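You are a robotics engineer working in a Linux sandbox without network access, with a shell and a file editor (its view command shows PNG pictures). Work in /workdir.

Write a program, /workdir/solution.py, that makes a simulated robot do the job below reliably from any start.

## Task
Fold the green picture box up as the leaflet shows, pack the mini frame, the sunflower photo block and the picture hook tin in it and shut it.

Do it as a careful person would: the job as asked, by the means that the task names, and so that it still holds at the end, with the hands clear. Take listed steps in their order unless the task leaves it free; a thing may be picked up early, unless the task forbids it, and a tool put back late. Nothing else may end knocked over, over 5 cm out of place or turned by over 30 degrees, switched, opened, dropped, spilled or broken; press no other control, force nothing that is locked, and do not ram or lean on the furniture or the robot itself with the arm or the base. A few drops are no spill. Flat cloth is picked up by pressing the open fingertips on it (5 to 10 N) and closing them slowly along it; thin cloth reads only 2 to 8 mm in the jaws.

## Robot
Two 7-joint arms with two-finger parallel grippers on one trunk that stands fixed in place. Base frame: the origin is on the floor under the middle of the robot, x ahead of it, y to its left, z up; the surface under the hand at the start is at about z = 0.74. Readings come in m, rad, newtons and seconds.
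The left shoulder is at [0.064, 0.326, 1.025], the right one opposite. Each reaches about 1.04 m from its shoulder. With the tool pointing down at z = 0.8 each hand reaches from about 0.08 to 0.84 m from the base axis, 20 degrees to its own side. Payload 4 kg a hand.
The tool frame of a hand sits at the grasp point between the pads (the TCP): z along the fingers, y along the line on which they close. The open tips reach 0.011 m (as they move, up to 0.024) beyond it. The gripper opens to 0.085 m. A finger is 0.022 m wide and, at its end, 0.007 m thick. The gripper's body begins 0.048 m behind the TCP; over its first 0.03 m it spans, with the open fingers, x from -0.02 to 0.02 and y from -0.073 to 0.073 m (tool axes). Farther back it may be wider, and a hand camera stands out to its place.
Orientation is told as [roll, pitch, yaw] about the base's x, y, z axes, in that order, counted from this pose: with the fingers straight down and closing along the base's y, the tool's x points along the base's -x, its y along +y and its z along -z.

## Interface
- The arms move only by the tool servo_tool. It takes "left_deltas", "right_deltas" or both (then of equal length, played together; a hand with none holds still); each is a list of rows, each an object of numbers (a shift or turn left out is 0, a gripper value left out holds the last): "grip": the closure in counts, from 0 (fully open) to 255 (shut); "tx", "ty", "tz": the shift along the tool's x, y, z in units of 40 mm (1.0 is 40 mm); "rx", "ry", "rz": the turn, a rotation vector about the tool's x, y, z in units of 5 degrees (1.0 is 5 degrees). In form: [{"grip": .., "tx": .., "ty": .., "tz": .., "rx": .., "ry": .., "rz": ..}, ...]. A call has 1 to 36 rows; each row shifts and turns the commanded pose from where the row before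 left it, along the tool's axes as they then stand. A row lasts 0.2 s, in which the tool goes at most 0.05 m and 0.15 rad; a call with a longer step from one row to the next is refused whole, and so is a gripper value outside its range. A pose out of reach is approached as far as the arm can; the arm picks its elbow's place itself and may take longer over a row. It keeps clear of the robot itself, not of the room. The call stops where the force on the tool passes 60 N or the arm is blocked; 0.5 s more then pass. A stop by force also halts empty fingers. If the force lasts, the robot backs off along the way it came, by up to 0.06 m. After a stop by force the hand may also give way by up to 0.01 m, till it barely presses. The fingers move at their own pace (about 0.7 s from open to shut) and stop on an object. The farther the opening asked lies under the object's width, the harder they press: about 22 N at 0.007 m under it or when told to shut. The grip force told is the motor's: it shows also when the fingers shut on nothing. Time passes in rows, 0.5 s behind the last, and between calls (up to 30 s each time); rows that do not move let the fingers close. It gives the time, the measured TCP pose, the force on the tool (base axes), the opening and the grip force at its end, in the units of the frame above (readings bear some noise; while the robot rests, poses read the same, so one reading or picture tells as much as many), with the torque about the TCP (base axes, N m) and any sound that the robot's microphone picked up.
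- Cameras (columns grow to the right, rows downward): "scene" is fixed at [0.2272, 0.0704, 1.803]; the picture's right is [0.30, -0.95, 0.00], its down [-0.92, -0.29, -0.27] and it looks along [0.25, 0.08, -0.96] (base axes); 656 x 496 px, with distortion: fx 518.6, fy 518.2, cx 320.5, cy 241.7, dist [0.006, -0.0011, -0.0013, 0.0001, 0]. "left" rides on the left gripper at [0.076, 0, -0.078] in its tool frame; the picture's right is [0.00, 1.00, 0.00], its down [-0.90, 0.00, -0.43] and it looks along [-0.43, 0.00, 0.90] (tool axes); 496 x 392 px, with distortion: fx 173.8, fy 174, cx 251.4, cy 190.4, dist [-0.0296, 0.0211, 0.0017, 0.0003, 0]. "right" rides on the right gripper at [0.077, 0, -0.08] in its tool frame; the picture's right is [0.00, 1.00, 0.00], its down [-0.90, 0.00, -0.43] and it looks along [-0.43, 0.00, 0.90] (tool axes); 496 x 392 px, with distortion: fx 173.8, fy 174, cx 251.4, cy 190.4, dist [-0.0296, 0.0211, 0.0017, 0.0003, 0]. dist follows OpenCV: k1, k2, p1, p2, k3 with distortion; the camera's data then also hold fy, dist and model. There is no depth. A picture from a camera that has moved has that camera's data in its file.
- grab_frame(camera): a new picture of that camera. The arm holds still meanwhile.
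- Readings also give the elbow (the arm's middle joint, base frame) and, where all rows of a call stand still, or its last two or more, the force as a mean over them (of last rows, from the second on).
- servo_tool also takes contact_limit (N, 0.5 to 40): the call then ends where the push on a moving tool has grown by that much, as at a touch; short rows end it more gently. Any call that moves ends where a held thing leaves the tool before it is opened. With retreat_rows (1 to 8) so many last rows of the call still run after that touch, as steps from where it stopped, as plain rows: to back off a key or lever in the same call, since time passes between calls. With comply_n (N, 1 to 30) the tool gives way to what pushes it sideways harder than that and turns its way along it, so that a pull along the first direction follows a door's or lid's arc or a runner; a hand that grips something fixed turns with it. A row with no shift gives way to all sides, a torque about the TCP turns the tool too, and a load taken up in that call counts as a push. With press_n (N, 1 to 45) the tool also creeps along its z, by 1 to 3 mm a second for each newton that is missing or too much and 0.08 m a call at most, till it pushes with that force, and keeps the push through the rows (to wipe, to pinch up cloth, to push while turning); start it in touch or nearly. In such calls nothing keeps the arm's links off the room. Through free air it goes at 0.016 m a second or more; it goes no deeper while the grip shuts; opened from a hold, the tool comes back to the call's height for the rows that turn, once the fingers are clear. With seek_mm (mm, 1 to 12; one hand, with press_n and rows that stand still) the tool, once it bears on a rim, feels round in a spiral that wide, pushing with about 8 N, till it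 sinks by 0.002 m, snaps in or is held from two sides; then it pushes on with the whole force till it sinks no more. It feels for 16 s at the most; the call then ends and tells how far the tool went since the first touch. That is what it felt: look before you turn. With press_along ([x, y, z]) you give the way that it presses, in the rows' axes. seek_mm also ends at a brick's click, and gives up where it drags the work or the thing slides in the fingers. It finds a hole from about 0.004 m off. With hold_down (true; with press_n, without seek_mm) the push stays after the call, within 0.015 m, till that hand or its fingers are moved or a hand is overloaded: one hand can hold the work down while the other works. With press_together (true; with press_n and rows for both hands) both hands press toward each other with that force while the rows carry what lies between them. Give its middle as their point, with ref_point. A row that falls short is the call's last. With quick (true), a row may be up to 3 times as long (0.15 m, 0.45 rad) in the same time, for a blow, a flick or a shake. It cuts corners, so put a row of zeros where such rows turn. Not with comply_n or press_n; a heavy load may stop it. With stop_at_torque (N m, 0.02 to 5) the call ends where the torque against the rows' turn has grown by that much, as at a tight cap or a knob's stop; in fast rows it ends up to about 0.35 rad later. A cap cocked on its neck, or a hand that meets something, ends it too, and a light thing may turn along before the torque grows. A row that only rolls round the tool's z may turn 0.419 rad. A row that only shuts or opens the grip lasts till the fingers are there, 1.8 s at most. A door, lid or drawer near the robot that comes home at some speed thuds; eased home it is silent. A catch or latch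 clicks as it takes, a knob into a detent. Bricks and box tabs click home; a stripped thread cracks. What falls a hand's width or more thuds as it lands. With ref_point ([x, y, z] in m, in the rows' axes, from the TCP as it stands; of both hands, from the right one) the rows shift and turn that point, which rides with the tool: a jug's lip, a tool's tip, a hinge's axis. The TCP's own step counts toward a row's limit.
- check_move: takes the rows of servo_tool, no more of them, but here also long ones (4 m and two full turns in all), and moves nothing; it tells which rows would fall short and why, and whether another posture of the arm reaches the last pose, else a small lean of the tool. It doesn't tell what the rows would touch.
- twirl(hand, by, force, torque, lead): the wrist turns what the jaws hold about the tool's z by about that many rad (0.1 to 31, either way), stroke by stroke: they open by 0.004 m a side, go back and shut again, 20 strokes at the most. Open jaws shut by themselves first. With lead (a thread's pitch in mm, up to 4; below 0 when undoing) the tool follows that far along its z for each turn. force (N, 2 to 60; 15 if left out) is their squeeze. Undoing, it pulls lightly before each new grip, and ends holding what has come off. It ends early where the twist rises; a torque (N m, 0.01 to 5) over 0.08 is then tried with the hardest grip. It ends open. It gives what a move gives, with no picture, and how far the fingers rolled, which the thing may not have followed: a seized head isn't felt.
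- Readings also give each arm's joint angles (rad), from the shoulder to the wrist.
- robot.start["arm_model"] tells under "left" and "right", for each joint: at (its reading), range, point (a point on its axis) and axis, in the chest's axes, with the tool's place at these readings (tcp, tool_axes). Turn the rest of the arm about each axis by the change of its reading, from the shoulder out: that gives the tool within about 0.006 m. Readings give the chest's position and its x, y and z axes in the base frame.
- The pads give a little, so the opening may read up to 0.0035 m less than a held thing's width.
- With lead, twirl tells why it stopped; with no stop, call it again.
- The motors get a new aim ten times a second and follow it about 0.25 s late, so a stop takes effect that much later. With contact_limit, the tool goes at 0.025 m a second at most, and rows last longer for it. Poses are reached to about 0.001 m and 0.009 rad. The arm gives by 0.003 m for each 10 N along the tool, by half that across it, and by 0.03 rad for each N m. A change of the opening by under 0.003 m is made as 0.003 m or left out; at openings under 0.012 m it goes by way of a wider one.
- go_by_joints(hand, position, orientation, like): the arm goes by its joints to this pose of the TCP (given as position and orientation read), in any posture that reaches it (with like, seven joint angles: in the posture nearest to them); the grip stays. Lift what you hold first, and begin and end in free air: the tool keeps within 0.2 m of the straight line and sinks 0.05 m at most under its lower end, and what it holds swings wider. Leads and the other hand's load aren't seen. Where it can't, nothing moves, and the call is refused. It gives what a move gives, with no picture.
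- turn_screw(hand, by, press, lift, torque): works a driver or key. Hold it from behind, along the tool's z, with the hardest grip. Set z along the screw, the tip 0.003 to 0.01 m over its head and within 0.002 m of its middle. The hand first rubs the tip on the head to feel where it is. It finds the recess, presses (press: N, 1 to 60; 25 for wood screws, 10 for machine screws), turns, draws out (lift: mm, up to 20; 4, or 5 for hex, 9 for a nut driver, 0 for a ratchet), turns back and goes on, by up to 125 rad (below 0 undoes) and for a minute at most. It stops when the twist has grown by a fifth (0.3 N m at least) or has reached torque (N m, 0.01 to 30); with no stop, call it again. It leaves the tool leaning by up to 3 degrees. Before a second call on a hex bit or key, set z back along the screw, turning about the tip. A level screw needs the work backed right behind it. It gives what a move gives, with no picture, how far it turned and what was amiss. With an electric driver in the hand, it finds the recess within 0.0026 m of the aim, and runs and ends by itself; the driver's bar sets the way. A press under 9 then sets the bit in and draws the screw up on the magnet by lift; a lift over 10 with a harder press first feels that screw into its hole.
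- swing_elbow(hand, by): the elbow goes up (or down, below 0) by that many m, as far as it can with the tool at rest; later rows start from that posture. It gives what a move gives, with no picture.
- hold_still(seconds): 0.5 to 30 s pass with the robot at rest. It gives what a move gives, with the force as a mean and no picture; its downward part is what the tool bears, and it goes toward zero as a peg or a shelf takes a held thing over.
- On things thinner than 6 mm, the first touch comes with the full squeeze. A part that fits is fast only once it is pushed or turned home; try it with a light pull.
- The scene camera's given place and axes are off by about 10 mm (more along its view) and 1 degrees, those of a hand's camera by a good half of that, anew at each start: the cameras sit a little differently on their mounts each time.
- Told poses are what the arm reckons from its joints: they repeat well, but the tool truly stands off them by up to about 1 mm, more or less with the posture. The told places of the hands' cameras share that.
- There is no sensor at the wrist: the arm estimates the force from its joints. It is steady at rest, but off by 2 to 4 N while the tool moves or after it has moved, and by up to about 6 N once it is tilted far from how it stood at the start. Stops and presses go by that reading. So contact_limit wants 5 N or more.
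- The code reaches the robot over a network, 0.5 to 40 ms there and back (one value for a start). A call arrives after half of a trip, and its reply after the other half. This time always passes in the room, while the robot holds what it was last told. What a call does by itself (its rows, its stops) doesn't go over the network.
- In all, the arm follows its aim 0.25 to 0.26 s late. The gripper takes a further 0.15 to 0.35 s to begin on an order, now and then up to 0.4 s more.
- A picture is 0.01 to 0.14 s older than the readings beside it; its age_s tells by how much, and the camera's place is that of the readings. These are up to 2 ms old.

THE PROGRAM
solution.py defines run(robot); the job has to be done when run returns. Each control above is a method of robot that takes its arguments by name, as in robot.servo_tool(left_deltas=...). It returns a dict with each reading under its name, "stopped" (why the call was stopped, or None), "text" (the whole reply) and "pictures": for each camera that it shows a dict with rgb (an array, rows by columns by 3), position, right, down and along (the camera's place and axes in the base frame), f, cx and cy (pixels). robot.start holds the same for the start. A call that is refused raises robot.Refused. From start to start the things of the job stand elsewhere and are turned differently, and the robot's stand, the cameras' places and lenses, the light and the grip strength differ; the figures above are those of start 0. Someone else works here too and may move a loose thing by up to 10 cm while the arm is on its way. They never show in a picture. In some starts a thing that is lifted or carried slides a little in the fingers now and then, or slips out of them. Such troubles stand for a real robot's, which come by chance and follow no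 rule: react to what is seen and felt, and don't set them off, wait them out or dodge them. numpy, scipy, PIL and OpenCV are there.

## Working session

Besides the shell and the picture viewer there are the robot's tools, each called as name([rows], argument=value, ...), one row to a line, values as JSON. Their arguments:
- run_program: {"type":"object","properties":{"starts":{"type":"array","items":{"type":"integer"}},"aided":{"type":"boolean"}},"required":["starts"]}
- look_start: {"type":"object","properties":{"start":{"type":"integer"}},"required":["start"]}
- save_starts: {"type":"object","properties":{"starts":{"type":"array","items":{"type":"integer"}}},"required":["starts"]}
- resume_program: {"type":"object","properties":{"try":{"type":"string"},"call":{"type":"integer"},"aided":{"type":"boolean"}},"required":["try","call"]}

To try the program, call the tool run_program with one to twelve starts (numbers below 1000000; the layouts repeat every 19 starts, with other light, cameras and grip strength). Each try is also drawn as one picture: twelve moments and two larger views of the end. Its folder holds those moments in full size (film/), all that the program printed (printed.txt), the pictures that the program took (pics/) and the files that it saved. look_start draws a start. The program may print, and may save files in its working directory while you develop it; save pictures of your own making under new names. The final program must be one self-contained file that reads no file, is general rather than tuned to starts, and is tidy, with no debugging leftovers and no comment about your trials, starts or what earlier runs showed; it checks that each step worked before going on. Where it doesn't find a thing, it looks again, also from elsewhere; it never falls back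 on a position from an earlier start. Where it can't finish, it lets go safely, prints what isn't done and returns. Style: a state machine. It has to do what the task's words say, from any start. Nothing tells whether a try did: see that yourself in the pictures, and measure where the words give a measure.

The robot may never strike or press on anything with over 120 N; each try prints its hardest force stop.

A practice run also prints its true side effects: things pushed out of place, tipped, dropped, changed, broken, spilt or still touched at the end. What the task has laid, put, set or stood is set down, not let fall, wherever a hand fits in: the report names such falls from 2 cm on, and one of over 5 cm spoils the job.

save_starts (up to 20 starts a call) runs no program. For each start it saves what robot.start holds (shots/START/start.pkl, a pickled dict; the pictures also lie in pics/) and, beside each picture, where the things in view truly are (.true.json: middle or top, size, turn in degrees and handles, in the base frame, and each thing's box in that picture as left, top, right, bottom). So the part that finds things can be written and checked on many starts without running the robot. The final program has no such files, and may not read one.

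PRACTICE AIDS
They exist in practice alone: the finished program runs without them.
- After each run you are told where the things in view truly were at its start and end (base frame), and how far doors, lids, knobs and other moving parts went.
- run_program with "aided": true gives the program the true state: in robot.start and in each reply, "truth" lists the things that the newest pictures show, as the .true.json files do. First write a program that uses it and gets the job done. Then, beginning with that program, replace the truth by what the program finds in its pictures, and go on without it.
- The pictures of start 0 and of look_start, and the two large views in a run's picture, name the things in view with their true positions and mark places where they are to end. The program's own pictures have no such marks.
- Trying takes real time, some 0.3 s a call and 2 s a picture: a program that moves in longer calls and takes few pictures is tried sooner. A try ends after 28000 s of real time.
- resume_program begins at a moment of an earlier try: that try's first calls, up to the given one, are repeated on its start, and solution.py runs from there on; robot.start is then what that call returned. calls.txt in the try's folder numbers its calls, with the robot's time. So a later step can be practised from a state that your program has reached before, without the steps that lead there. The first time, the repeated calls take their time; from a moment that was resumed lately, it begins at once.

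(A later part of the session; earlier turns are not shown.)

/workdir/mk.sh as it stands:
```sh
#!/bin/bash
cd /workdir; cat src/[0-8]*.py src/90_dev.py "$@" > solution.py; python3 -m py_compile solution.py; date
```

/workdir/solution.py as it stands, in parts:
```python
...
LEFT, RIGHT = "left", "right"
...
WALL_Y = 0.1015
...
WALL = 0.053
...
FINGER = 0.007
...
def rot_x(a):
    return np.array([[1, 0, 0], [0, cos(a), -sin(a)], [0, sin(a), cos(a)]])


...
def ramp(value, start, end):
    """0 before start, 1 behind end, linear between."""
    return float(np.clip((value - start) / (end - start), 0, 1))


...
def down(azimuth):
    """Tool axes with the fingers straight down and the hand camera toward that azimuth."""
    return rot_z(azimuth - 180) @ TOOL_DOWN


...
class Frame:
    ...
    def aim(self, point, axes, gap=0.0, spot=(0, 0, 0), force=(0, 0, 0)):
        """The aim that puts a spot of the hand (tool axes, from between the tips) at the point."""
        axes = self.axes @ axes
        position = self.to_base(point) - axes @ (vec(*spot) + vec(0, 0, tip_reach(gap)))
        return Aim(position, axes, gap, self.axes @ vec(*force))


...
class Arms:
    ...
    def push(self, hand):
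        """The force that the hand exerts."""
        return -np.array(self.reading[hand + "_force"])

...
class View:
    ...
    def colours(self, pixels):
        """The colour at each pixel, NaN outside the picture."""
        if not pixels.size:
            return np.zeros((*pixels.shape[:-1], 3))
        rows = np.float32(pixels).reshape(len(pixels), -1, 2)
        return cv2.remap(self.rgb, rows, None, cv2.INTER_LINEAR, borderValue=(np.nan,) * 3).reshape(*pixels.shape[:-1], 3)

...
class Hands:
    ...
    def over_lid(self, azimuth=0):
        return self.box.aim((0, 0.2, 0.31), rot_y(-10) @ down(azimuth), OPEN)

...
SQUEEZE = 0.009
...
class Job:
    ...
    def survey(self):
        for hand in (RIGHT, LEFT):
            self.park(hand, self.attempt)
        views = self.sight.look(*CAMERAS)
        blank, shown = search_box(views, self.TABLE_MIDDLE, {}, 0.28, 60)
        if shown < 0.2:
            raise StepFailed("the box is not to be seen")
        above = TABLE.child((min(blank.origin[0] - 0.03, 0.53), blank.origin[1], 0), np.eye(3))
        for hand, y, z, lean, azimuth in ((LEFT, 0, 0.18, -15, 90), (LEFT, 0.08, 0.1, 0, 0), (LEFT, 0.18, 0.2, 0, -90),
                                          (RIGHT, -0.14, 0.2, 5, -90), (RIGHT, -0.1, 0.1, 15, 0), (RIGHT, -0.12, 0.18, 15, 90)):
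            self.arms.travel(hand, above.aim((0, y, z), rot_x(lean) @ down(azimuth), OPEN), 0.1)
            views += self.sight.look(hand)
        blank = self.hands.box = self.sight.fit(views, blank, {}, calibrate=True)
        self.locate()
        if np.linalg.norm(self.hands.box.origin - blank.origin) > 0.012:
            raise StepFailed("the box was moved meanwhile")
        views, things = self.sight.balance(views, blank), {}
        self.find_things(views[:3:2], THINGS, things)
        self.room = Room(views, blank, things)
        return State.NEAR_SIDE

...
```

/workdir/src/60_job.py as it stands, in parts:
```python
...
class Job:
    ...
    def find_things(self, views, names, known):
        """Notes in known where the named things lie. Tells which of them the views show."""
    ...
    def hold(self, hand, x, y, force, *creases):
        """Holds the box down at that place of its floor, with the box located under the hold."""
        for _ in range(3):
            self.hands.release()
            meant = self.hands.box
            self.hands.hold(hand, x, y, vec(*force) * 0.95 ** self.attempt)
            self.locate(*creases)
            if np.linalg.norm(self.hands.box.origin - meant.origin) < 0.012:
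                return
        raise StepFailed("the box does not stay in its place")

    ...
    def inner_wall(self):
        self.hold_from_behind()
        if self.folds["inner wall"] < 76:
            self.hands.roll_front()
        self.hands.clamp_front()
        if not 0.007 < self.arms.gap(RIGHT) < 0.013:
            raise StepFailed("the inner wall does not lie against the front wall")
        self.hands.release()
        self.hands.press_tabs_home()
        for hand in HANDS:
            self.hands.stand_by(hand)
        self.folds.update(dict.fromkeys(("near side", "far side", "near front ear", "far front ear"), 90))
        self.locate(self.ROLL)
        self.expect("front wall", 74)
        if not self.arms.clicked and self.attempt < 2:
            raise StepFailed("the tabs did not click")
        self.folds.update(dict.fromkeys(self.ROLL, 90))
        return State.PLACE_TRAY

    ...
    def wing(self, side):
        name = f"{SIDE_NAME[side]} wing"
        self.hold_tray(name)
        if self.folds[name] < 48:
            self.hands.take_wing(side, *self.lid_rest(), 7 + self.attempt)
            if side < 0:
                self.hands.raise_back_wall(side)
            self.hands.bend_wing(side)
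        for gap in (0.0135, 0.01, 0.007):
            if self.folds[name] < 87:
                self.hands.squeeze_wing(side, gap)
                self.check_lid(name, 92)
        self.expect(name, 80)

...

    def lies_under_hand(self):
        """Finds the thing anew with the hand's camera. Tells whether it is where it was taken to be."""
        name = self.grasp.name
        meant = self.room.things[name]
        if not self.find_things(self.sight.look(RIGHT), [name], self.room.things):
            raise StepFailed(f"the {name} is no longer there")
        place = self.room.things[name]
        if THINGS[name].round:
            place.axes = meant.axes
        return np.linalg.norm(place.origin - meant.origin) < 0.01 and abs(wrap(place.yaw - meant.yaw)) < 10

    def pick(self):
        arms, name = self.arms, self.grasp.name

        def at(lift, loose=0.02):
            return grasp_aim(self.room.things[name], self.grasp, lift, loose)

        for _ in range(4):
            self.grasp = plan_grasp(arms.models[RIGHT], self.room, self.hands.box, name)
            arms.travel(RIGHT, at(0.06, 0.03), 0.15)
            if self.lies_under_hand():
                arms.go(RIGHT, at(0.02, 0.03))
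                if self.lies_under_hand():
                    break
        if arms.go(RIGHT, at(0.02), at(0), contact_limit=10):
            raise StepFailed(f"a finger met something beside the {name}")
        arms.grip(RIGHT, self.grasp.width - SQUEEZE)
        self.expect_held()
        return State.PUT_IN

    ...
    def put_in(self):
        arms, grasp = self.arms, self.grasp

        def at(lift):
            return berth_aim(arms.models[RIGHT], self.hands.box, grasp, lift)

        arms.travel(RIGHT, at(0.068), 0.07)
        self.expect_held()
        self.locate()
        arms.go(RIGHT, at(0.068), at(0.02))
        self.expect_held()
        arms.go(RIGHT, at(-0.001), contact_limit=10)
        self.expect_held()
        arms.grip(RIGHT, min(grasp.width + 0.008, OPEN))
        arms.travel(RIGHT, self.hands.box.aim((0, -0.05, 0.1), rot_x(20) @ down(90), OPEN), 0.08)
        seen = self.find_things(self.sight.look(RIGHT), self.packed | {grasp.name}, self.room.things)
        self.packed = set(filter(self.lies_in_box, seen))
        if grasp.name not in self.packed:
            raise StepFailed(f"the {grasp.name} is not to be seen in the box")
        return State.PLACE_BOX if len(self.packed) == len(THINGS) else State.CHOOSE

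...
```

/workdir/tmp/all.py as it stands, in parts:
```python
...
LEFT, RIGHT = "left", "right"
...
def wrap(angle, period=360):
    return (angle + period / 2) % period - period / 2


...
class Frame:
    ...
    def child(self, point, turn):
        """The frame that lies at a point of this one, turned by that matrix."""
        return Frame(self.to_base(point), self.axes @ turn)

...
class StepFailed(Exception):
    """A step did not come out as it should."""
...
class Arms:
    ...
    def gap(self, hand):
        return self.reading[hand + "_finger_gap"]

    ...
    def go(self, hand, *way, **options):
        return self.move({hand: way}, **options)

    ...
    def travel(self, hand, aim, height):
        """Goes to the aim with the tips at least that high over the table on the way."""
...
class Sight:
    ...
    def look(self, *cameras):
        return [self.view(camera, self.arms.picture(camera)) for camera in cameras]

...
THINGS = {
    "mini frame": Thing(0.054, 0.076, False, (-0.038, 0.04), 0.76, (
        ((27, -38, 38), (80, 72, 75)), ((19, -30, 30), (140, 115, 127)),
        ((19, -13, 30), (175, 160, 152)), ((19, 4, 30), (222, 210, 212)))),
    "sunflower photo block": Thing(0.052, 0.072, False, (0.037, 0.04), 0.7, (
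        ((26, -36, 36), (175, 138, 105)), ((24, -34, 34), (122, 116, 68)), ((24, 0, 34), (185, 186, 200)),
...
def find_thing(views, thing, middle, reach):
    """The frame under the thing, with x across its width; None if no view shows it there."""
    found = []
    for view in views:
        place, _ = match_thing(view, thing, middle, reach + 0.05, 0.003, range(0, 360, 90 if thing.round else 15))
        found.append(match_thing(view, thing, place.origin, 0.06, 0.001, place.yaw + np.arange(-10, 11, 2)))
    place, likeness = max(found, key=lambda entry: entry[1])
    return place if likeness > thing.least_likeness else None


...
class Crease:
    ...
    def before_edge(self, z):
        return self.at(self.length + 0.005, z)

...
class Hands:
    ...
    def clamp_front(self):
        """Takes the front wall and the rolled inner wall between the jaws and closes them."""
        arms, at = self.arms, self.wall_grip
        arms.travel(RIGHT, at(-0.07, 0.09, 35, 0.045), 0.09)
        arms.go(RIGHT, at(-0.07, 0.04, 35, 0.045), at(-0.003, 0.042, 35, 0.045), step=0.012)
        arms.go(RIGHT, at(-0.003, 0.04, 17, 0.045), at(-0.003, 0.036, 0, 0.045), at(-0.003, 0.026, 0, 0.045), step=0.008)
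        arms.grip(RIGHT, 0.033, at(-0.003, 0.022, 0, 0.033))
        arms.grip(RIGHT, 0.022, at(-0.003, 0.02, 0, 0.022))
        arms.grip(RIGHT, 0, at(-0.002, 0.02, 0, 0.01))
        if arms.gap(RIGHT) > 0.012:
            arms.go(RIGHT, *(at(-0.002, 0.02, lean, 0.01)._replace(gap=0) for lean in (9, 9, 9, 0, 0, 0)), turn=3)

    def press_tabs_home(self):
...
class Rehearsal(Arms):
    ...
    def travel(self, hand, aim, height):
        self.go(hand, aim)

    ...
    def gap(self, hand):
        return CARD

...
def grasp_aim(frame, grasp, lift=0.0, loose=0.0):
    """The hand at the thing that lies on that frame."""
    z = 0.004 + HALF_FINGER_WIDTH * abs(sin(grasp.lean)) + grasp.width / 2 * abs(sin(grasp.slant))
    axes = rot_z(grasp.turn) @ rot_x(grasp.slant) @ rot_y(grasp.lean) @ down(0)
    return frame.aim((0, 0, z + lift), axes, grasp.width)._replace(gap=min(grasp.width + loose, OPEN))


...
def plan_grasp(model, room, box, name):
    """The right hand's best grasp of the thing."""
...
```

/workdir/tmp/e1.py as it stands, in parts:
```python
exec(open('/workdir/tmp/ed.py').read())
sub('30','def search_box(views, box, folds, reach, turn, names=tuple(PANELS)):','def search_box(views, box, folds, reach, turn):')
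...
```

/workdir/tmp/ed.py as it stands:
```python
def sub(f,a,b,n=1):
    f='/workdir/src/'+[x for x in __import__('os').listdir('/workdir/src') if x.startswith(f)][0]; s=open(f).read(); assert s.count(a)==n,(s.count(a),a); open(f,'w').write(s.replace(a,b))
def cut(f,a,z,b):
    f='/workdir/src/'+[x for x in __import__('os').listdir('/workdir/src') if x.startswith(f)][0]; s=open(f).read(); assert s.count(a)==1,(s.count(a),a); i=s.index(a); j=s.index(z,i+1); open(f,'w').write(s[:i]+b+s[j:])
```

View /workdir/tmp/a.png

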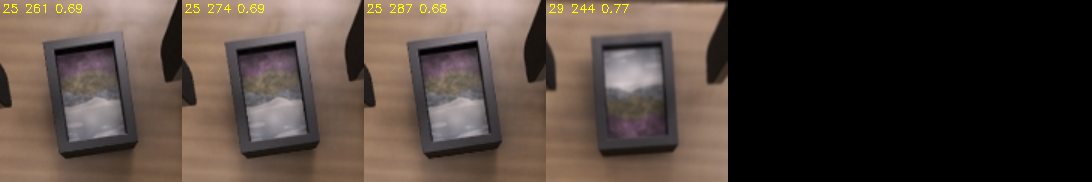

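```bash
cd /workdir && for s in 37 35 19 21; do echo "--- $s"; grep -E "roll_front:9(76|79|81)|clamp_front:99[4-7]|LOC.*iw" runs/058_start$s/trace.txt | sed -E 's/box=[^ ]+ //; s/(Ns|Fs|NF|FF)=[0-9]+ //g' | cut -c1-130; done; grep -E "LOC.*Fw|Fw=1[4-9]" runs/058_start19/trace.txt | cut -c1-150
```

```text
--- 37
97 LOC 0.5249,0.1613,4.0 err 2.9,0.1,0.5 fw=0/0 wt=0/-0 iw=0/-0
125 301s roll_front:976 fw=94 wt=56 iw=20 |r 3.2,-60.9,64.3 F6,13,-17 g0.0
128 314s roll_front:979 fw=90 wt=98 iw=54 |r 2.9,-70.2,24.9 F-2,-7,-5 g0.0
130 320s roll_front:981 fw=53 wt=56 iw=29 |r 1.7,-157.8,97.3 F1,-2,-0 g0.0
135 328s clamp_front:994 wt=96 iw=60 |r 26.7,-92.5,21.8 F1,-5,-1 g23.7
136 330s clamp_front:995 wt=90 iw=73 |r 26.7,-94.2,21.5 F-0,-9,-1 g19.2
137 333s clamp_front:997 fw=89 wt=73 iw=100 |r 26.6,-97.1,23.6 F1,-4,-1 g13.6
150 LOC 0.5166,0.1621,2.4 err -4.4,-0.6,-1.0 fw=54/53 wt=6/56 iw=110/56
155 360s clamp_front:994 fw=89 wt=65 iw=94 |r 18.3,-92.7,20.1 F-1,-5,-1 g22.4
156 361s clamp_front:994 wt=67 |r 18.6,-93.3,20.4 F2,-5,-2 g22.4
157 363s clamp_front:995 fw=90 wt=70 iw=110 |r 18.2,-98.5,18.8 F-1,-7,0 g9.7
179 LOC 0.5251,0.1598,2.9 err 1.1,-0.3,0.2 fw=84/90 wt=84/94 iw=84/85
--- 35
97 LOC 0.5321,0.1414,2.3 err 0.1,0.4,0.1 fw=0/0 wt=0/-0 iw=0/-0
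125 302s roll_front:976 fw=94 wt=54 iw=24 |r 1.3,-59.5,63.8 F4,11,-14 g0.0
128 315s roll_front:979 fw=90 wt=98 iw=54 |r 1.2,-69.5,24.9 F1,-6,-5 g0.0
130 320s roll_front:981 fw=52 wt=56 iw=29 |r -0.7,-157.5,98.0 F1,0,-0 g0.0
135 329s clamp_front:994 wt=96 iw=61 |r 23.8,-92.3,21.8 F0,-0,0 g22.8
136 330s clamp_front:994  |r 23.9,-92.6,21.7 F3,-0,-2 g22.8
137 332s clamp_front:995 wt=88 iw=76 |r 23.9,-93.9,21.3 F2,-2,-1 g19.2
138 335s clamp_front:997 fw=90 wt=70 iw=110 |r 23.7,-98.6,22.2 F5,2,-4 g9.2
160 LOC 0.5339,0.1407,2.6 err -0.0,0.7,0.1 fw=84/90 wt=84/94 iw=84/85
--- 19
91 LOC 0.5498,0.2180,-10.0 err -1.4,0.7,0.0 fw=0/0 wt=0/-0 iw=0/-0
119 286s roll_front:976 fw=94 wt=54 iw=24 |r 2.1,-57.6,64.2 F2,11,-16 g0.0
122 298s roll_front:979 fw=88 wt=77 iw=75 |r 0.6,-68.2,22.4 F1,-4,-4 g0.0
124 304s roll_front:981 fw=52 wt=44 iw=42 |r 1.3,-155.5,97.3 F2,0,-1 g0.0
129 314s clamp_front:994 fw=89 wt=66 iw=90 |r 26.4,-91.8,23.0 F1,3,-5 g23.6
130 316s clamp_front:995 fw=90 wt=70 iw=110 |r 26.0,-98.6,21.5 F1,5,-5 g9.2
151 LOC 0.5523,0.2198,-9.8 err 0.1,0.9,0.0 fw=84/90 wt=84/94 iw=84/85
--- 21
97 LOC 0.4915,0.1778,5.6 err -0.6,-0.2,-0.2 fw=0/0 wt=0/-0 iw=0/-0
125 301s roll_front:976 fw=93 wt=50 iw=30 |r 2.3,-58.8,63.2 F4,8,-14 g0.0
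128 314s roll_front:979 fw=88 wt=67 iw=88 |r 1.4,-69.4,24.1 F-2,-6,-4 g0.0
130 319s roll_front:981 fw=52 wt=37 iw=50 |r 0.4,-157.2,97.2 F1,-1,-1 g0.0
135 329s clamp_front:994 fw=89 wt=54 iw=110 |r 25.7,-93.4,21.2 F1,-0,-0 g18.5
136 330s clamp_front:994 wt=57 iw=104 |r 26.0,-92.4,21.0 F2,-1,-2 g21.5
137 331s clamp_front:995 fw=90 wt=62 iw=118 |r 26.1,-97.7,20.2 F2,-0,-2 g9.2
159 LOC 0.4926,0.1793,6.1 err 0.5,-0.8,0.0 fw=84/90 wt=84/93 iw=84/86
209 504s squeeze_wing:1115 box=0.526,0.221,0.741,3,0 bw=47 lid=43 Fw=156 fl=0 |l 77.8,130.9,195.0 F-2,1,1 g14.4
215 LOC 0.5271,0.2214,3.1 err 0.2,1.4,0.5 bw=34/33 lid=36/37 Fw=86/86
222 541s squeeze_wing:1115 bw=44 lid=47 Fw=170 |l 70.8,135.9,194.7 F-1,2,1 g8.8
228 LOC 0.5269,0.2214,3.0 err 1.0,1.4,0.7 bw=34/33 lid=34/37 Fw=98/170
```

```bash
cd /workdir && cat > tmp/e.py <<'E'
exec(open('/workdir/tmp/ed.py').read())
sub('60','(0.0135, 0.01, 0.007)','(0.013, 0.012, 0.009)')
sub('60','if self.folds["inner wall"] < 76:','if self.folds["wall top"] + self.folds["inner wall"] < 60:')
sub('50','''        if arms.gap(RIGHT) > 0.012:
            arms.go(RIGHT, *(at(-0.002, 0.02, lean, 0.01)._replace(gap=0) for lean in (9, 9, 9, 0, 0, 0)), turn=3)
''','''        for _ in range(3):
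            if arms.gap(RIGHT) > 0.012:
                arms.go(RIGHT, *(at(-0.002, 0.02, lean, 0.01)._replace(gap=0) for lean in (9, 9, 9, 0, 0, 0)), turn=3)
''')
sub('50','return self.at(self.length + 0.005, z)','return self.at(self.length + 0.009, z)')
sub('32','''    """The frame under the thing, with x across its width; None if no view shows it there."""''','''    """The frame under the thing, with x across its width; None if no view shows it there.

    Right at the middle, where the thing is expected, a weaker likeness will do.
    """''')
sub('32','''    return place if likeness > thing.least_likeness else None''','''    allowance = 0.14 * (np.linalg.norm(place.origin - middle) < 0.012)
    return place if likeness + allowance > thing.least_likeness else None''')
cut('60','''    def lies_under_hand(self):''','''        if arms.go(RIGHT, at(0.02), at(0)''','''    def hover(self, name, lift):
        """Brings the hand that high over the thing and finds it anew. Tells whether it has stayed."""
        meant = self.room.things[name]
        self.arms.go(RIGHT, grasp_aim(meant, self.grasp, lift, 0.03))
        if not self.find_things(self.sight.look(RIGHT), [name], self.room.things):
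            raise StepFailed(f"the {name} is no longer there")
        place = self.room.things[name]
        if THINGS[name].round:
            place.axes = meant.axes
        return np.linalg.norm(place.origin - meant.origin) < 0.01 and abs(wrap(place.yaw - meant.yaw)) < 10

    def pick(self):
        arms, name = self.arms, self.grasp.name
        for _ in range(4):
            self.grasp = plan_grasp(arms.models[RIGHT], self.room, self.hands.box, name)
            arms.travel(RIGHT, grasp_aim(self.room.things[name], self.grasp, 0.07, 0.03), 0.15)
            stayed, place = self.hover(name, 0.06), self.room.things[name]
            if stayed and self.hover(name, 0.02):
                break
        else:
            raise StepFailed(f"the {name} does not stay in its place")
''')
sub('60','if arms.go(RIGHT, at(0.02), at(0), contact_limit=10):','if arms.go(RIGHT, *(grasp_aim(place, self.grasp, lift, 0.02) for lift in (0.02, 0)), contact_limit=10):')
sub('60','''        seen = self.find_things(self.sight.look(RIGHT), self.packed''','''        self.room.things[grasp.name] = self.hands.box.child((*THINGS[grasp.name].berth, 0), np.eye(3))
        seen = self.find_things(self.sight.look(RIGHT), self.packed''')
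E
python3 tmp/e.py; ./mk.sh; sed -n '/def put_in/,/shutting/p' src/60_job.py
```

```text
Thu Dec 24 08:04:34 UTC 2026
    def put_in(self):
        arms, grasp = self.arms, self.grasp

        def at(lift):
            return berth_aim(arms.models[RIGHT], self.hands.box, grasp, lift)

        arms.travel(RIGHT, at(0.068), 0.07)
        self.expect_held()
        self.locate()
        arms.go(RIGHT, at(0.068), at(0.02))
        self.expect_held()
        arms.go(RIGHT, at(-0.001), contact_limit=10)
        self.expect_held()
        arms.grip(RIGHT, min(grasp.width + 0.008, OPEN))
        arms.travel(RIGHT, self.hands.box.aim((0, -0.05, 0.1), rot_x(20) @ down(90), OPEN), 0.08)
        self.room.things[grasp.name] = self.hands.box.child((*THINGS[grasp.name].berth, 0), np.eye(3))
        seen = self.find_things(self.sight.look(RIGHT), self.packed | {grasp.name}, self.room.things)
        self.packed = set(filter(self.lies_in_box, seen))
        if grasp.name not in self.packed:
            raise StepFailed(f"the {grasp.name} is not to be seen in the box")
        return State.PLACE_BOX if len(self.packed) == len(THINGS) else State.CHOOSE

    # ---- shutting
```

```bash
cd /workdir && cat > fin.sh <<'E'
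#!/bin/bash
cd /workdir; cat src/[0-8]*.py > solution.py; python3 -m py_compile solution.py; wc -l solution.py; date
E
chmod +x fin.sh; ./fin.sh; python3 - <<'E'
import re,collections,ast
s=open('/workdir/solution.py').read()
c=collections.Counter(re.findall(r'[A-Za-z_]\w*',s))
t=ast.parse(s)
names=set()
for n in ast.walk(t):
    if isinstance(n,(ast.FunctionDef,ast.ClassDef)): names.add(n.name)
    if isinstance(n,ast.Name) and isinstance(n.ctx,ast.Store): names.add(n.id)
    if isinstance(n,ast.Attribute) and isinstance(n.ctx,ast.Store): names.add(n.attr)
print([n for n in names if c[n]<2]); print(max(map(len,s.split('\n'))), sum(len(l)>120 for l in s.split('\n')))
E
python3 -m pyflakes solution.py 2>&1 | head; python3 dev/dryjob.py 053 2>&1 | tail -12 | cut -c1-200
```

```text
1685 solution.py
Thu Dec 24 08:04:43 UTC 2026
['place_tray', 'put_in', 'survey', 'near_wing', 'far_wing', 'front_wall', 'back_ears', 'front_ears', 'choose', 'place_box', 'far_side', 'inner_wall', 'place_blank', 'near_side']
129 12
python3.13: No module named pyflakes
The box is folded, packed and shut.
053_start1 0.35 0.64 (0.507,0.149,-6) (0.507,0.134,-15) 617s roll_front<inner_wall.r.arms=-0.007
The box is folded, packed and shut.
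053_start2 0.30 0.64 (0.461,0.179,14) (0.497,0.179,5) (0.497,0.134,14) 638s roll_front<inner_wall.r.arms=-0.006 shut_lid<shut.l.wall=0.017
The box is folded, packed and shut.
053_start3 0.40 0.60 (0.533,0.105,3) (0.521,0.120,-0) (0.533,0.075,-3) 626s roll_front<inner_wall.r.arms=-0.006
The box is folded, packed and shut.
053_start4 0.35 0.75 (0.597,0.295,-7) (0.501,0.280,-13) (0.501,0.265,-4) (0.501,0.235,-13) 640s roll_front<inner_wall.r.arms=-0.009
The box is folded, packed and shut.
053_start5 0.45 0.70 (0.647,0.175,17) (0.587,0.190,-13) (0.563,0.190,8) (0.587,0.175,8) 639s roll_front<inner_wall.r.arms=-0.008 bend_wing-1<wing-1.l.j6=0.065
The box is folded, packed and shut.
053_start6 0.40 0.59 (0.627,0.140,10) (0.579,0.155,-8) (0.519,0.125,-2) (0.531,0.065,-2) 639s roll_front<inner_wall.r.arms=-0.007
```

```bash
cd /workdir && awk 'length>120{print FILENAME":"FNR": "$0}' src/[0-8]*.py
```

```text
src/30_sight.py:38:         return cv2.remap(self.rgb, rows, None, cv2.INTER_LINEAR, borderValue=(np.nan,) * 3).reshape(*pixels.shape[:-1], 3)
src/32_things.py:61:         likeness = 2 * np.sqrt(faded) * overlap / (variance + faded * expected) * (cv2.filter2D(unseen, -1, weights) < 0.01)
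src/50_hands.py:87:         arms.go(LEFT, crease.on_arc(14, WALL), crease.at(WALL + 0.007, 0.012), crease.at(WALL + 0.007, 0.07), step=0.015)
src/50_hands.py:97:         arms.go(LEFT, *(crease.on_arc(angle, 0.044) for angle in (130, 110, 90, 75)), crease.at(0.015, 0.085), step=0.015)
src/50_hands.py:134:             return self.box.aim((0, y - WALL_Y, z), rot_x(lean) @ down(0), 0, (0, -FINGER * ramp(z, 0.06, 0.09), 0), (0, *force))
src/50_hands.py:146:         arms.go(RIGHT, *(over(angle, 0.02 * ramp(angle, 100, 130) - 0.012, 2) for angle in range(70, 151, 5)), step=0.003)
src/50_hands.py:159:         arms.go(RIGHT, at(-0.003, 0.04, 17, 0.045), at(-0.003, 0.036, 0, 0.045), at(-0.003, 0.026, 0, 0.045), step=0.008)
src/50_hands.py:286:                 at(0.012, 0, 0.07, 62, 8), at(-0.03, 0, 0.07, 62, -5), beside(0.13, 0.22, 0.29, 12 + 10 * side), self.over_lid())
src/50_hands.py:320:         arms.go(LEFT, *(push(*pose, 0.02) for pose in ((0.26, 0.12, 5), (0.215, 0.06, 17), (0.15, 0.03, 31), (0.08, 0.02, 48))),
src/50_hands.py:324:         arms.go(LEFT, push(0.03, 0.02, 60), push(0.015, 0.03, 68), push(0.006, 0.036, 68), push(0, 0.036, 66), step=0.006)
src/55_plan.py:105:     aims = [grasp_aim(box.child((*thing.berth, CARD), rot_z(yaw)), grasp._replace(slant=0), lift, -SQUEEZE) for yaw in yaws]
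src/60_job.py:149:                                           (RIGHT, -0.14, 0.2, 5, -90), (RIGHT, -0.1, 0.1, 15, 0), (RIGHT, -0.12, 0.18, 15, 90)):
```

```bash
cd /workdir && cat > tmp/e.py <<'E'
exec(open('/workdir/tmp/ed.py').read())
sub('30','''        return cv2.remap(self.rgb, rows, None, cv2.INTER_LINEAR, borderValue=(np.nan,) * 3).reshape(*pixels.shape[:-1], 3)''','''        colours = cv2.remap(self.rgb, rows, None, cv2.INTER_LINEAR, borderValue=(np.nan,) * 3)
        return colours.reshape(*pixels.shape[:-1], 3)''')
sub('32',''' * (cv2.filter2D(unseen, -1, weights) < 0.01)''','''
        likeness *= cv2.filter2D(unseen, -1, weights) < 0.01''')
sub('50','crease.at(WALL + 0.007, 0.07), step=0.015)','crease.at(WALL + 0.007, 0.07),\n                step=0.015)')
sub('50','crease.at(0.015, 0.085), step=0.015)','crease.at(0.015, 0.085),\n                step=0.015)')
sub('50','''            return self.box.aim((0, y - WALL_Y, z), rot_x(lean) @ down(0), 0, (0, -FINGER * ramp(z, 0.06, 0.09), 0), (0, *force))''','''            spot = 0, -FINGER * ramp(z, 0.06, 0.09), 0
            return self.box.aim((0, y - WALL_Y, z), rot_x(lean) @ down(0), 0, spot, (0, *force))''')
sub('50','range(70, 151, 5)), step=0.003)','range(70, 151, 5)),\n                step=0.003)')
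sub('50','at(-0.003, 0.026, 0, 0.045), step=0.008)','at(-0.003, 0.026, 0, 0.045),\n                step=0.008)')
sub('50','12 + 10 * side), self.over_lid())','12 + 10 * side),\n                self.over_lid())')
sub('50','''        arms.go(LEFT, *(push(*pose, 0.02) for pose in ((0.26, 0.12, 5), (0.215, 0.06, 17), (0.15, 0.03, 31), (0.08, 0.02, 48))),
                step=0.025)''','''        under_lid = (0.26, 0.12, 5), (0.215, 0.06, 17), (0.15, 0.03, 31), (0.08, 0.02, 48)
        arms.go(LEFT, *(push(*pose, 0.02) for pose in under_lid), step=0.025)''')
sub('50','push(0, 0.036, 66), step=0.006)','push(0, 0.036, 66),\n                step=0.006)')
sub('55',' lift, -SQUEEZE) for yaw in yaws]',' lift, -SQUEEZE)\n            for yaw in yaws]')
sub('60','''        for hand, y, z, lean, azimuth in ((LEFT, 0, 0.18, -15, 90), (LEFT, 0.08, 0.1, 0, 0), (LEFT, 0.18, 0.2, 0, -90),
                                          (RIGHT, -0.14, 0.2, 5, -90), (RIGHT, -0.1, 0.1, 15, 0), (RIGHT, -0.12, 0.18, 15, 90)):''','''        for hand, y, z, lean, azimuth in self.VIEWPOINTS:''')
sub('60','''np.eye(3))

    def __init__(self, robot):''','''np.eye(3))
    VIEWPOINTS = ((LEFT, 0, 0.18, -15, 90), (LEFT, 0.08, 0.1, 0, 0), (LEFT, 0.18, 0.2, 0, -90),
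                  (RIGHT, -0.14, 0.2, 5, -90), (RIGHT, -0.1, 0.1, 15, 0), (RIGHT, -0.12, 0.18, 15, 90))

    def __init__(self, robot):''')
E
python3 tmp/e.py; ./fin.sh; python3 dev/dryjob.py 053_start3 2>&1 | tail -2 | cut -c1-200; cp solution.py tmp/v1.py
```

```text
1696 solution.py
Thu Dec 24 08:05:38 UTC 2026
The box is folded, packed and shut.
053_start3 0.40 0.60 (0.533,0.105,3) (0.521,0.120,-0) (0.533,0.075,-3) 626s roll_front<inner_wall.r.arms=-0.006
```

run_program(starts=[101,102,103,104,105,106,107,108,109,110])

```text
start 101: the program ran to its end; ended at 761 s after 333 calls; force stops 0; side effects: none; picture: runs/059_start101/film.png
truly, at the start (base frame, m): green picture box middle [0.626, 0.141, 0.741], turned 10.0 degrees; mini frame middle [0.525, -0.208, 0.748], turned -82.0 degrees; green picture box inside top [0.626, 0.142, 0.743], turned 10.0 degrees; sunflower photo block middle [0.731, -0.229, 0.748], turned -123.0 degrees; picture hook tin middle [0.502, -0.111, 0.748], turned -25.0 degrees; green picture box left back ear middle [0.483, 0.245, 0.741], turned to 0.0 degrees (shut 90.0, open 0.0); green picture box left side middle [0.505, 0.119, 0.741], turned to 0.0 degrees (shut 90.0, open 0.0); green picture box back wall middle [0.603, 0.267, 0.741], turned to -0.0 degrees (shut 90.0, open 0.0); green picture box left lid wing middle [0.47, 0.372, 0.741], turned to 0.0 degrees (shut 90.0, open 0.0); green picture box lid middle [0.582, 0.388, 0.741], turned to 0.0 degrees (shut 90.0, open 0.0); green picture box left front ear middle [0.527, -0.006, 0.741], turned to -0.0 degrees (shut 90.0, open 0.0); green picture box right back ear middle [0.725, 0.288, 0.741], turned to 0.0 degrees (shut 90.0, open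 0.0); green picture box front wall middle [0.649, 0.014, 0.741], turned to -0.0 degrees (shut 90.0, open 0.0); green picture box right side middle [0.747, 0.162, 0.741], turned to 0.0 degrees (shut 90.0, open 0.0); green picture box wall top middle [0.654, -0.015, 0.741], turned to -0.0 degrees (shut 90.0, open 0.0); green picture box right lid wing middle [0.692, 0.412, 0.741], turned to 0.0 degrees (shut 90.0, open 0.0)
truly, at the end (base frame, m): green picture box wall top middle [0.53, -0.033, 0.795], turned to 88.3 degrees (shut 90.0, open 0.0); green picture box lid middle [0.533, 0.071, 0.792], turned to 92.5 degrees (shut 90.0, open 0.0); green picture box front wall middle [0.53, -0.036, 0.768], turned to 89.5 degrees (shut 90.0, open 0.0); green picture box inner wall middle [0.53, -0.029, 0.769], turned to 91.2 degrees (shut 90.0, open 0.0); green picture box lid flap middle [0.531, -0.025, 0.767], turned to 87.3 degrees (shut 90.0, open 0.0); green picture box back wall middle [0.536, 0.167, 0.768], turned to 89.2 degrees (shut 90.0, open 0.0); green picture box right front ear middle [0.598, -0.035, 0.768], turned to 89.6 degrees (shut 90.0, open 0.0); green picture box left lid wing middle [0.442, 0.071, 0.77], turned to 92.2 degrees (shut 90.0, open 0.0); green picture box right lid wing middle [0.626, 0.066, 0.77], turned to 89.2 degrees (shut 90.0, open 0.0); green picture box left side middle [0.437, 0.068, 0.768], turned to 89.5 degrees (shut 90.0, open 0.0); green picture box right side middle [0.63, 0.063, 0.768], turned to 89.4 degrees (shut 90.0, open 0.0); green picture box leaflet middle [0.948, 0.169, 0.873], turned -97.0 degrees; mantel clock middle [0.75, -0.445, 0.809], turned -90.0 degrees
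truly, parts that move: green picture box left back ear turns from 90 (shut) to 0 (open) degrees: 0 at the start, -27.7 to 157.5 on the way, 89.6 at the end; green picture box left side turns from 90 (shut) to 0 (open) degrees: 0 at the start, 0 to 146.2 on the way, 89.5 at the end; green picture box back wall turns from 90 (shut) to 0 (open) degrees: -0 at the start, -0.4 to 90 on the way, 89.2 at the end; green picture box left lid wing turns from 90 (shut) to 0 (open) degrees: 0 at the start, -1.3 to 156.9 on the way, 92.2 at the end; green picture box lid turns from 90 (shut) to 0 (open) degrees: 0 at the start, -0.2 to 92.5 on the way, 92.5 at the end; green picture box left front ear turns from 90 (shut) to 0 (open) degrees: -0 at the start, -27.7 to 147.3 on the way, 89.6 at the end; green picture box right back ear turns from 90 (shut) to 0 (open) degrees: 0 at the start, -25.3 to 148.8 on the way, 89.6 at the end; green picture box front wall turns from 90 (shut) to 0 (open) degrees: -0 at the start, -0 to 92.4 on the way, 89.5 at the end
The box is folded, packed and shut.

start 102: the program ran to its end; ended at 761 s after 331 calls; force stops 0; side effects: none; picture: runs/059_start102/film.png
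truly, at the start (base frame, m): green picture box middle [0.503, 0.269, 0.741], turned 13.0 degrees; mini frame middle [0.482, -0.156, 0.748], turned 107.0 degrees; green picture box inside top [0.503, 0.271, 0.743], turned 13.0 degrees; sunflower photo block middle [0.694, -0.084, 0.748], turned 87.0 degrees; picture hook tin middle [0.554, -0.049, 0.748], turned 126.0 degrees; green picture box back wall middle [0.474, 0.394, 0.741], turned to -0.0 degrees (shut 90.0, open 0.0); green picture box left back ear middle [0.354, 0.365, 0.741], turned to 0.0 degrees (shut 90.0, open 0.0); green picture box left side middle [0.383, 0.241, 0.741], turned to 0.0 degrees (shut 90.0, open 0.0); green picture box inner wall middle [0.546, 0.087, 0.741], turned to -0.0 degrees (shut 90.0, open 0.0); green picture box left front ear middle [0.412, 0.117, 0.741], turned to -0.0 degrees (shut 90.0, open 0.0); green picture box wall top middle [0.539, 0.115, 0.741], turned to -0.0 degrees (shut 90.0, open 0.0); green picture box right back ear middle [0.594, 0.421, 0.741], turned to 0.0 degrees (shut 90.0, open 0.0); green picture box lid middle [0.446, 0.514, 0.741], turned to -0.0 degrees (shut 90.0, open 0.0); green picture box right side middle [0.623, 0.297, 0.741], turned to 0.0 degrees (shut 90.0, open 0.0); green picture box left lid wing middle [0.335, 0.492, 0.741], turned to 0.0 degrees (shut 90.0, open 0.0); green picture box front wall middle [0.532, 0.144, 0.741], turned to -0.0 degrees (shut 90.0, open 0.0)
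truly, at the end (base frame, m): green picture box wall top middle [0.54, 0.102, 0.795], turned to 89.7 degrees (shut 90.0, open 0.0); green picture box lid middle [0.507, 0.202, 0.792], turned to 92.5 degrees (shut 90.0, open 0.0); green picture box front wall middle [0.541, 0.099, 0.768], turned to 89.5 degrees (shut 90.0, open 0.0); green picture box inner wall middle [0.538, 0.106, 0.768], turned to 89.5 degrees (shut 90.0, open 0.0); green picture box lid flap middle [0.537, 0.11, 0.768], turned to 87.4 degrees (shut 90.0, open 0.0); green picture box back wall middle [0.476, 0.293, 0.768], turned to 88.7 degrees (shut 90.0, open 0.0); green picture box right front ear middle [0.604, 0.124, 0.768], turned to 89.6 degrees (shut 90.0, open 0.0); green picture box right lid wing middle [0.594, 0.227, 0.771], turned to 93.2 degrees (shut 90.0, open 0.0); green picture box left lid wing middle [0.421, 0.17, 0.771], turned to 93.1 degrees (shut 90.0, open 0.0); green picture box right side middle [0.6, 0.226, 0.768], turned to 89.4 degrees (shut 90.0, open 0.0); green picture box left side middle [0.417, 0.165, 0.768], turned to 89.4 degrees (shut 90.0, open 0.0); green picture box leaflet middle [0.889, 0.274, 0.873], turned -76.0 degrees; mantel clock middle [0.7, -0.345, 0.809], turned -90.0 degrees
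truly, parts that move: green picture box back wall turns from 90 (shut) to 0 (open) degrees: -0 at the start, -0.4 to 90.5 on the way, 88.7 at the end; green picture box left back ear turns from 90 (shut) to 0 (open) degrees: 0 at the start, -27.9 to 157.2 on the way, 89.6 at the end; green picture box left side turns from 90 (shut) to 0 (open) degrees: 0 at the start, 0 to 146.7 on the way, 89.4 at the end; green picture box inner wall turns from 90 (shut) to 0 (open) degrees: -0 at the start, -0 to 121.3 on the way, 89.5 at the end; green picture box left front ear turns from 90 (shut) to 0 (open) degrees: -0 at the start, -27.9 to 147 on the way, 89.6 at the end; green picture box wall top turns from 90 (shut) to 0 (open) degrees: -0 at the start, -0 to 93.9 on the way, 89.7 at the end; green picture box right back ear turns from 90 (shut) to 0 (open) degrees: 0 at the start, -26.6 to 155.6 on the way, 89.5 at the end; green picture box lid turns from 90 (shut) to 0 (open) degrees: -0 at the start, -0.2 to 92.5 on the way, 92.5 at the end
The box is folded, packed and shut.

start 103: the program ran to its end; ended at 783 s after 332 calls; force stops 0; side effects: none; picture: runs/059_start103/film.png
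truly, at the start (base frame, m): green picture box middle [0.521, 0.24, 0.741], turned 22.0 degrees; mini frame middle [0.439, -0.12, 0.748], turned -73.0 degrees; green picture box inside top [0.52, 0.242, 0.743], turned 22.0 degrees; sunflower photo block middle [0.411, -0.007, 0.748], turned -160.0 degrees; picture hook tin middle [0.679, -0.094, 0.748], turned 25.0 degrees; green picture box right back ear middle [0.589, 0.404, 0.741], turned to 0.0 degrees (shut 90.0, open 0.0); green picture box back wall middle [0.474, 0.36, 0.741], turned to -0.0 degrees (shut 90.0, open 0.0); green picture box right side middle [0.636, 0.286, 0.741], turned to 0.0 degrees (shut 90.0, open 0.0); green picture box inner wall middle [0.59, 0.066, 0.741], turned to -0.0 degrees (shut 90.0, open 0.0); green picture box left front ear middle [0.454, 0.076, 0.741], turned to -0.0 degrees (shut 90.0, open 0.0); green picture box wall top middle [0.579, 0.093, 0.741], turned to -0.0 degrees (shut 90.0, open 0.0); green picture box right lid wing middle [0.532, 0.519, 0.741], turned to 0.0 degrees (shut 90.0, open 0.0); green picture box lid middle [0.429, 0.474, 0.741], turned to 0.0 degrees (shut 90.0, open 0.0); green picture box left back ear middle [0.36, 0.314, 0.741], turned to 0.0 degrees (shut 90.0, open 0.0); green picture box front wall middle [0.568, 0.121, 0.741], turned to -0.0 degrees (shut 90.0, open 0.0); green picture box leaflet middle [0.829, 0.243, 0.873], turned -88.0 degrees
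truly, at the end (base frame, m): green picture box middle [0.5, 0.183, 0.741], turned -14.0 degrees; green picture box wall top middle [0.477, 0.087, 0.795], turned to 86.6 degrees (shut 90.0, open 0.0); green picture box lid middle [0.502, 0.189, 0.793], turned to 92.7 degrees (shut 90.0, open 0.0); green picture box front wall middle [0.476, 0.084, 0.768], turned to 89.5 degrees (shut 90.0, open 0.0); green picture box inner wall middle [0.478, 0.091, 0.769], turned to 92.6 degrees (shut 90.0, open 0.0); green picture box lid flap middle [0.479, 0.095, 0.769], turned to 87.2 degrees (shut 90.0, open 0.0); green picture box back wall middle [0.524, 0.282, 0.768], turned to 88.2 degrees (shut 90.0, open 0.0); green picture box right front ear middle [0.543, 0.071, 0.768], turned to 89.6 degrees (shut 90.0, open 0.0); green picture box right lid wing middle [0.588, 0.165, 0.772], turned to 95.6 degrees (shut 90.0, open 0.0); green picture box left lid wing middle [0.412, 0.208, 0.772], turned to 91.9 degrees (shut 90.0, open 0.0); green picture box right side middle [0.594, 0.16, 0.768], turned to 89.4 degrees (shut 90.0, open 0.0); green picture box left side middle [0.406, 0.206, 0.768], turned to 89.4 degrees (shut 90.0, open 0.0); green picture box leaflet middle [0.829, 0.243, 0.873], turned -88.0 degrees
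truly, parts that move: green picture box right back ear turns from 90 (shut) to 0 (open) degrees: 0 at the start, -19.5 to 154 on the way, 89.5 at the end; green picture box back wall turns from 90 (shut) to 0 (open) degrees: -0 at the start, -0.3 to 89.7 on the way, 88.2 at the end; green picture box right side turns from 90 (shut) to 0 (open) degrees: 0 at the start, 0 to 143.3 on the way, 89.4 at the end; green picture box inner wall turns from 90 (shut) to 0 (open) degrees: -0 at the start, -0 to 115.5 on the way, 92.6 at the end; green picture box left front ear turns from 90 (shut) to 0 (open) degrees: -0 at the start, -26 to 144.7 on the way, 89.6 at the end; green picture box wall top turns from 90 (shut) to 0 (open) degrees: -0 at the start, -0 to 90.5 on the way, 86.6 at the end; green picture box right lid wing turns from 90 (shut) to 0 (open) degrees: 0 at the start, 0 to 162.5 on the way, 95.6 at the end; green picture box lid turns from 90 (shut) to 0 (open) degrees: 0 at the start, -0.3 to 92.7 on the way, 92.7 at the end
The box is folded, packed and shut.

start 104: the program ran to its end; ended at 756 s after 333 calls; force stops 0; side effects: none; picture: runs/059_start104/film.png
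truly, at the start (base frame, m): green picture box middle [0.442, 0.236, 0.741], turned -18.0 degrees; mini frame middle [0.641, -0.14, 0.748], turned -137.0 degrees; green picture box inside top [0.443, 0.238, 0.743], turned -18.0 degrees; sunflower photo block middle [0.386, -0.121, 0.748], turned 110.0 degrees; picture hook tin middle [0.474, -0.119, 0.748], turned 168.0 degrees; hour hand middle [0.568, -0.34, 0.822], turned to -0.0 degrees (shut 0.0, open 360.0); minute hand middle [0.567, -0.354, 0.826], turned to 0.0 degrees (shut 0.0, open 360.0); mantel clock middle [0.6, -0.345, 0.809], turned -90.0 degrees; winding key middle [0.65, -0.345, 0.818], turned to 0.0 degrees (shut 0.0, open 360.0); green picture box back wall middle [0.483, 0.358, 0.741], turned to -0.0 degrees (shut 90.0, open 0.0); green picture box right side middle [0.559, 0.198, 0.741], turned to 0.0 degrees (shut 90.0, open 0.0); green picture box right back ear middle [0.599, 0.319, 0.741], turned to 0.0 degrees (shut 90.0, open 0.0); green picture box right front ear middle [0.519, 0.077, 0.741], turned to -0.0 degrees (shut 90.0, open 0.0); green picture box left side middle [0.326, 0.275, 0.741], turned to 0.0 degrees (shut 90.0, open 0.0); green picture box leaflet middle [0.736, 0.175, 0.873], turned -86.0 degrees; green picture box front wall middle [0.402, 0.115, 0.741], turned to -0.0 degrees (shut 90.0, open 0.0)
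truly, at the end (base frame, m): green picture box wall top middle [0.479, 0.042, 0.795], turned to 88.9 degrees (shut 90.0, open 0.0); green picture box lid middle [0.476, 0.147, 0.794], turned to 92.8 degrees (shut 90.0, open 0.0); green picture box front wall middle [0.479, 0.038, 0.768], turned to 89.5 degrees (shut 90.0, open 0.0); green picture box lid flap middle [0.479, 0.05, 0.771], turned to 86.9 degrees (shut 90.0, open 0.0); green picture box inner wall middle [0.479, 0.046, 0.769], turned to 90.3 degrees (shut 90.0, open 0.0); green picture box back wall middle [0.474, 0.243, 0.768], turned to 87.6 degrees (shut 90.0, open 0.0); green picture box right front ear middle [0.547, 0.044, 0.768], turned to 89.6 degrees (shut 90.0, open 0.0); green picture box left lid wing middle [0.384, 0.141, 0.773], turned to 88.0 degrees (shut 90.0, open 0.0); green picture box right lid wing middle [0.567, 0.146, 0.773], turned to 92.7 degrees (shut 90.0, open 0.0); green picture box left side middle [0.38, 0.137, 0.768], turned to 89.3 degrees (shut 90.0, open 0.0); green picture box right side middle [0.573, 0.143, 0.768], turned to 89.3 degrees (shut 90.0, open 0.0); green picture box leaflet middle [0.736, 0.175, 0.873], turned -86.0 degrees; mantel clock middle [0.6, -0.345, 0.809], turned -90.0 degrees
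truly, parts that move: hour hand turns from 0 (shut) to 360 (open) degrees: -0 at the start, -0 to -0 on the way, -0 at the end; minute hand turns from 0 (shut) to 360 (open) degrees: 0 at the start, 0 to 0 on the way, 0 at the end; winding key turns from 0 (shut) to 360 (open) degrees: 0 at the start, 0 to 0 on the way, 0 at the end; green picture box back wall turns from 90 (shut) to 0 (open) degrees: -0 at the start, -1.2 to 88 on the way, 87.6 at the end; green picture box right side turns from 90 (shut) to 0 (open) degrees: 0 at the start, 0 to 143.2 on the way, 89.3 at the end; green picture box right back ear turns from 90 (shut) to 0 (open) degrees: 0 at the start, -19.2 to 152.3 on the way, 89.5 at the end; green picture box right front ear turns from 90 (shut) to 0 (open) degrees: -0 at the start, -19.3 to 143.4 on the way, 89.6 at the end; green picture box left side turns from 90 (shut) to 0 (open) degrees: 0 at the start, 0 to 146.1 on the way, 89.3 at the end
The box is folded, packed and shut.

start 105: the program ran to its end; ended at 751 s after 330 calls; force stops 0; side effects: none; picture: runs/059_start105/film.png
truly, at the start (base frame, m): green picture box middle [0.545, 0.139, 0.741], turned 11.0 degrees; mini frame middle [0.379, -0.264, 0.748], turned 94.0 degrees; green picture box inside top [0.545, 0.14, 0.743], turned 11.0 degrees; sunflower photo block middle [0.523, -0.262, 0.748], turned 89.0 degrees; picture hook tin middle [0.624, -0.259, 0.748], turned 84.0 degrees; mantel clock middle [0.65, -0.445, 0.809], turned -90.0 degrees; winding key middle [0.7, -0.445, 0.818], turned to 0.0 degrees (shut 0.0, open 360.0); green picture box front wall middle [0.57, 0.013, 0.741], turned to -0.0 degrees (shut 90.0, open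 0.0); green picture box wall top middle [0.575, -0.016, 0.741], turned to -0.0 degrees (shut 90.0, open 0.0); green picture box left front ear middle [0.449, -0.01, 0.741], turned to -0.0 degrees (shut 90.0, open 0.0); green picture box inner wall middle [0.581, -0.045, 0.741], turned to 0.0 degrees (shut 90.0, open 0.0); green picture box left side middle [0.424, 0.115, 0.741], turned to 0.0 degrees (shut 90.0, open 0.0); green picture box right front ear middle [0.69, 0.037, 0.741], turned to -0.0 degrees (shut 90.0, open 0.0); green picture box right side middle [0.666, 0.162, 0.741], turned to 0.0 degrees (shut 90.0, open 0.0); small spray bottle trigger middle [0.83, -0.441, 0.92], turned to -0.0 degrees (shut 0.0, open 20.0); green picture box back wall middle [0.52, 0.265, 0.741], turned to -0.0 degrees (shut 90.0, open 0.0)
truly, at the end (base frame, m): green picture box wall top middle [0.478, -0.015, 0.795], turned to 88.6 degrees (shut 90.0, open 0.0); green picture box lid middle [0.5, 0.086, 0.792], turned to 92.1 degrees (shut 90.0, open 0.0); green picture box front wall middle [0.478, -0.018, 0.768], turned to 89.5 degrees (shut 90.0, open 0.0); green picture box inner wall middle [0.479, -0.011, 0.769], turned to 90.6 degrees (shut 90.0, open 0.0); green picture box lid flap middle [0.48, -0.008, 0.767], turned to 88.0 degrees (shut 90.0, open 0.0); green picture box back wall middle [0.521, 0.181, 0.768], turned to 89.6 degrees (shut 90.0, open 0.0); green picture box right front ear middle [0.544, -0.029, 0.768], turned to 89.6 degrees (shut 90.0, open 0.0); green picture box left lid wing middle [0.412, 0.103, 0.771], turned to 95.3 degrees (shut 90.0, open 0.0); green picture box right lid wing middle [0.59, 0.064, 0.77], turned to 88.5 degrees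 (shut 90.0, open 0.0); green picture box left side middle [0.405, 0.102, 0.768], turned to 89.4 degrees (shut 90.0, open 0.0); green picture box right side middle [0.594, 0.061, 0.768], turned to 89.4 degrees (shut 90.0, open 0.0); green picture box leaflet middle [0.85, 0.147, 0.873], turned -85.0 degrees; mantel clock middle [0.65, -0.445, 0.809], turned -90.0 degrees
truly, parts that move: winding key turns from 0 (shut) to 360 (open) degrees: 0 at the start, 0 to 0 on the way, 0 at the end; green picture box front wall turns from 90 (shut) to 0 (open) degrees: -0 at the start, -0 to 93.3 on the way, 89.5 at the end; green picture box wall top turns from 90 (shut) to 0 (open) degrees: -0 at the start, -0 to 93.8 on the way, 88.6 at the end; green picture box left front ear turns from 90 (shut) to 0 (open) degrees: -0 at the start, -22.5 to 146.1 on the way, 89.6 at the end; green picture box inner wall turns from 90 (shut) to 0 (open) degrees: 0 at the start, 0 to 121.1 on the way, 90.6 at the end; green picture box left side turns from 90 (shut) to 0 (open) degrees: 0 at the start, 0 to 144.3 on the way, 89.4 at the end; green picture box right front ear turns from 90 (shut) to 0 (open) degrees: -0 at the start, -22.6 to 144.4 on the way, 89.6 at the end; green picture box right side turns from 90 (shut) to 0 (open) degrees: 0 at the start, 0 to 144.4 on the way, 89.4 at the end
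The box is folded, packed and shut.

start 106: the program ran to its end; ended at 766 s after 332 calls; force stops 0; side effects: none; picture: runs/059_start106/film.png
truly, at the start (base frame, m): green picture box middle [0.576, 0.145, 0.741], turned -1.0 degrees; mini frame middle [0.767, -0.085, 0.748], turned -109.0 degrees; green picture box inside top [0.576, 0.146, 0.743], turned -1.0 degrees; sunflower photo block middle [0.544, -0.168, 0.748], turned -52.0 degrees; picture hook tin middle [0.65, -0.166, 0.748], turned 13.0 degrees; green picture box left side middle [0.453, 0.147, 0.741], turned to 0.0 degrees (shut 90.0, open 0.0); green picture box back wall middle [0.578, 0.273, 0.741], turned to -0.0 degrees (shut 90.0, open 0.0); green picture box left back ear middle [0.455, 0.274, 0.741], turned to 0.0 degrees (shut 90.0, open 0.0); green picture box front wall middle [0.574, 0.016, 0.741], turned to -0.0 degrees (shut 90.0, open 0.0); green picture box left front ear middle [0.451, 0.019, 0.741], turned to -0.0 degrees (shut 90.0, open 0.0); green picture box wall top middle [0.574, -0.014, 0.741], turned to -0.0 degrees (shut 90.0, open 0.0); green picture box inner wall middle [0.573, -0.043, 0.741], turned to 0.0 degrees (shut 90.0, open 0.0); green picture box right side middle [0.699, 0.143, 0.741], turned to 0.0 degrees (shut 90.0, open 0.0); green picture box right back ear middle [0.701, 0.27, 0.741], turned to 0.0 degrees (shut 90.0, open 0.0); green picture box right front ear middle [0.697, 0.015, 0.741], turned to -0.0 degrees (shut 90.0, open 0.0); green picture box lid middle [0.58, 0.396, 0.741], turned to 0.0 degrees (shut 90.0, open 0.0)
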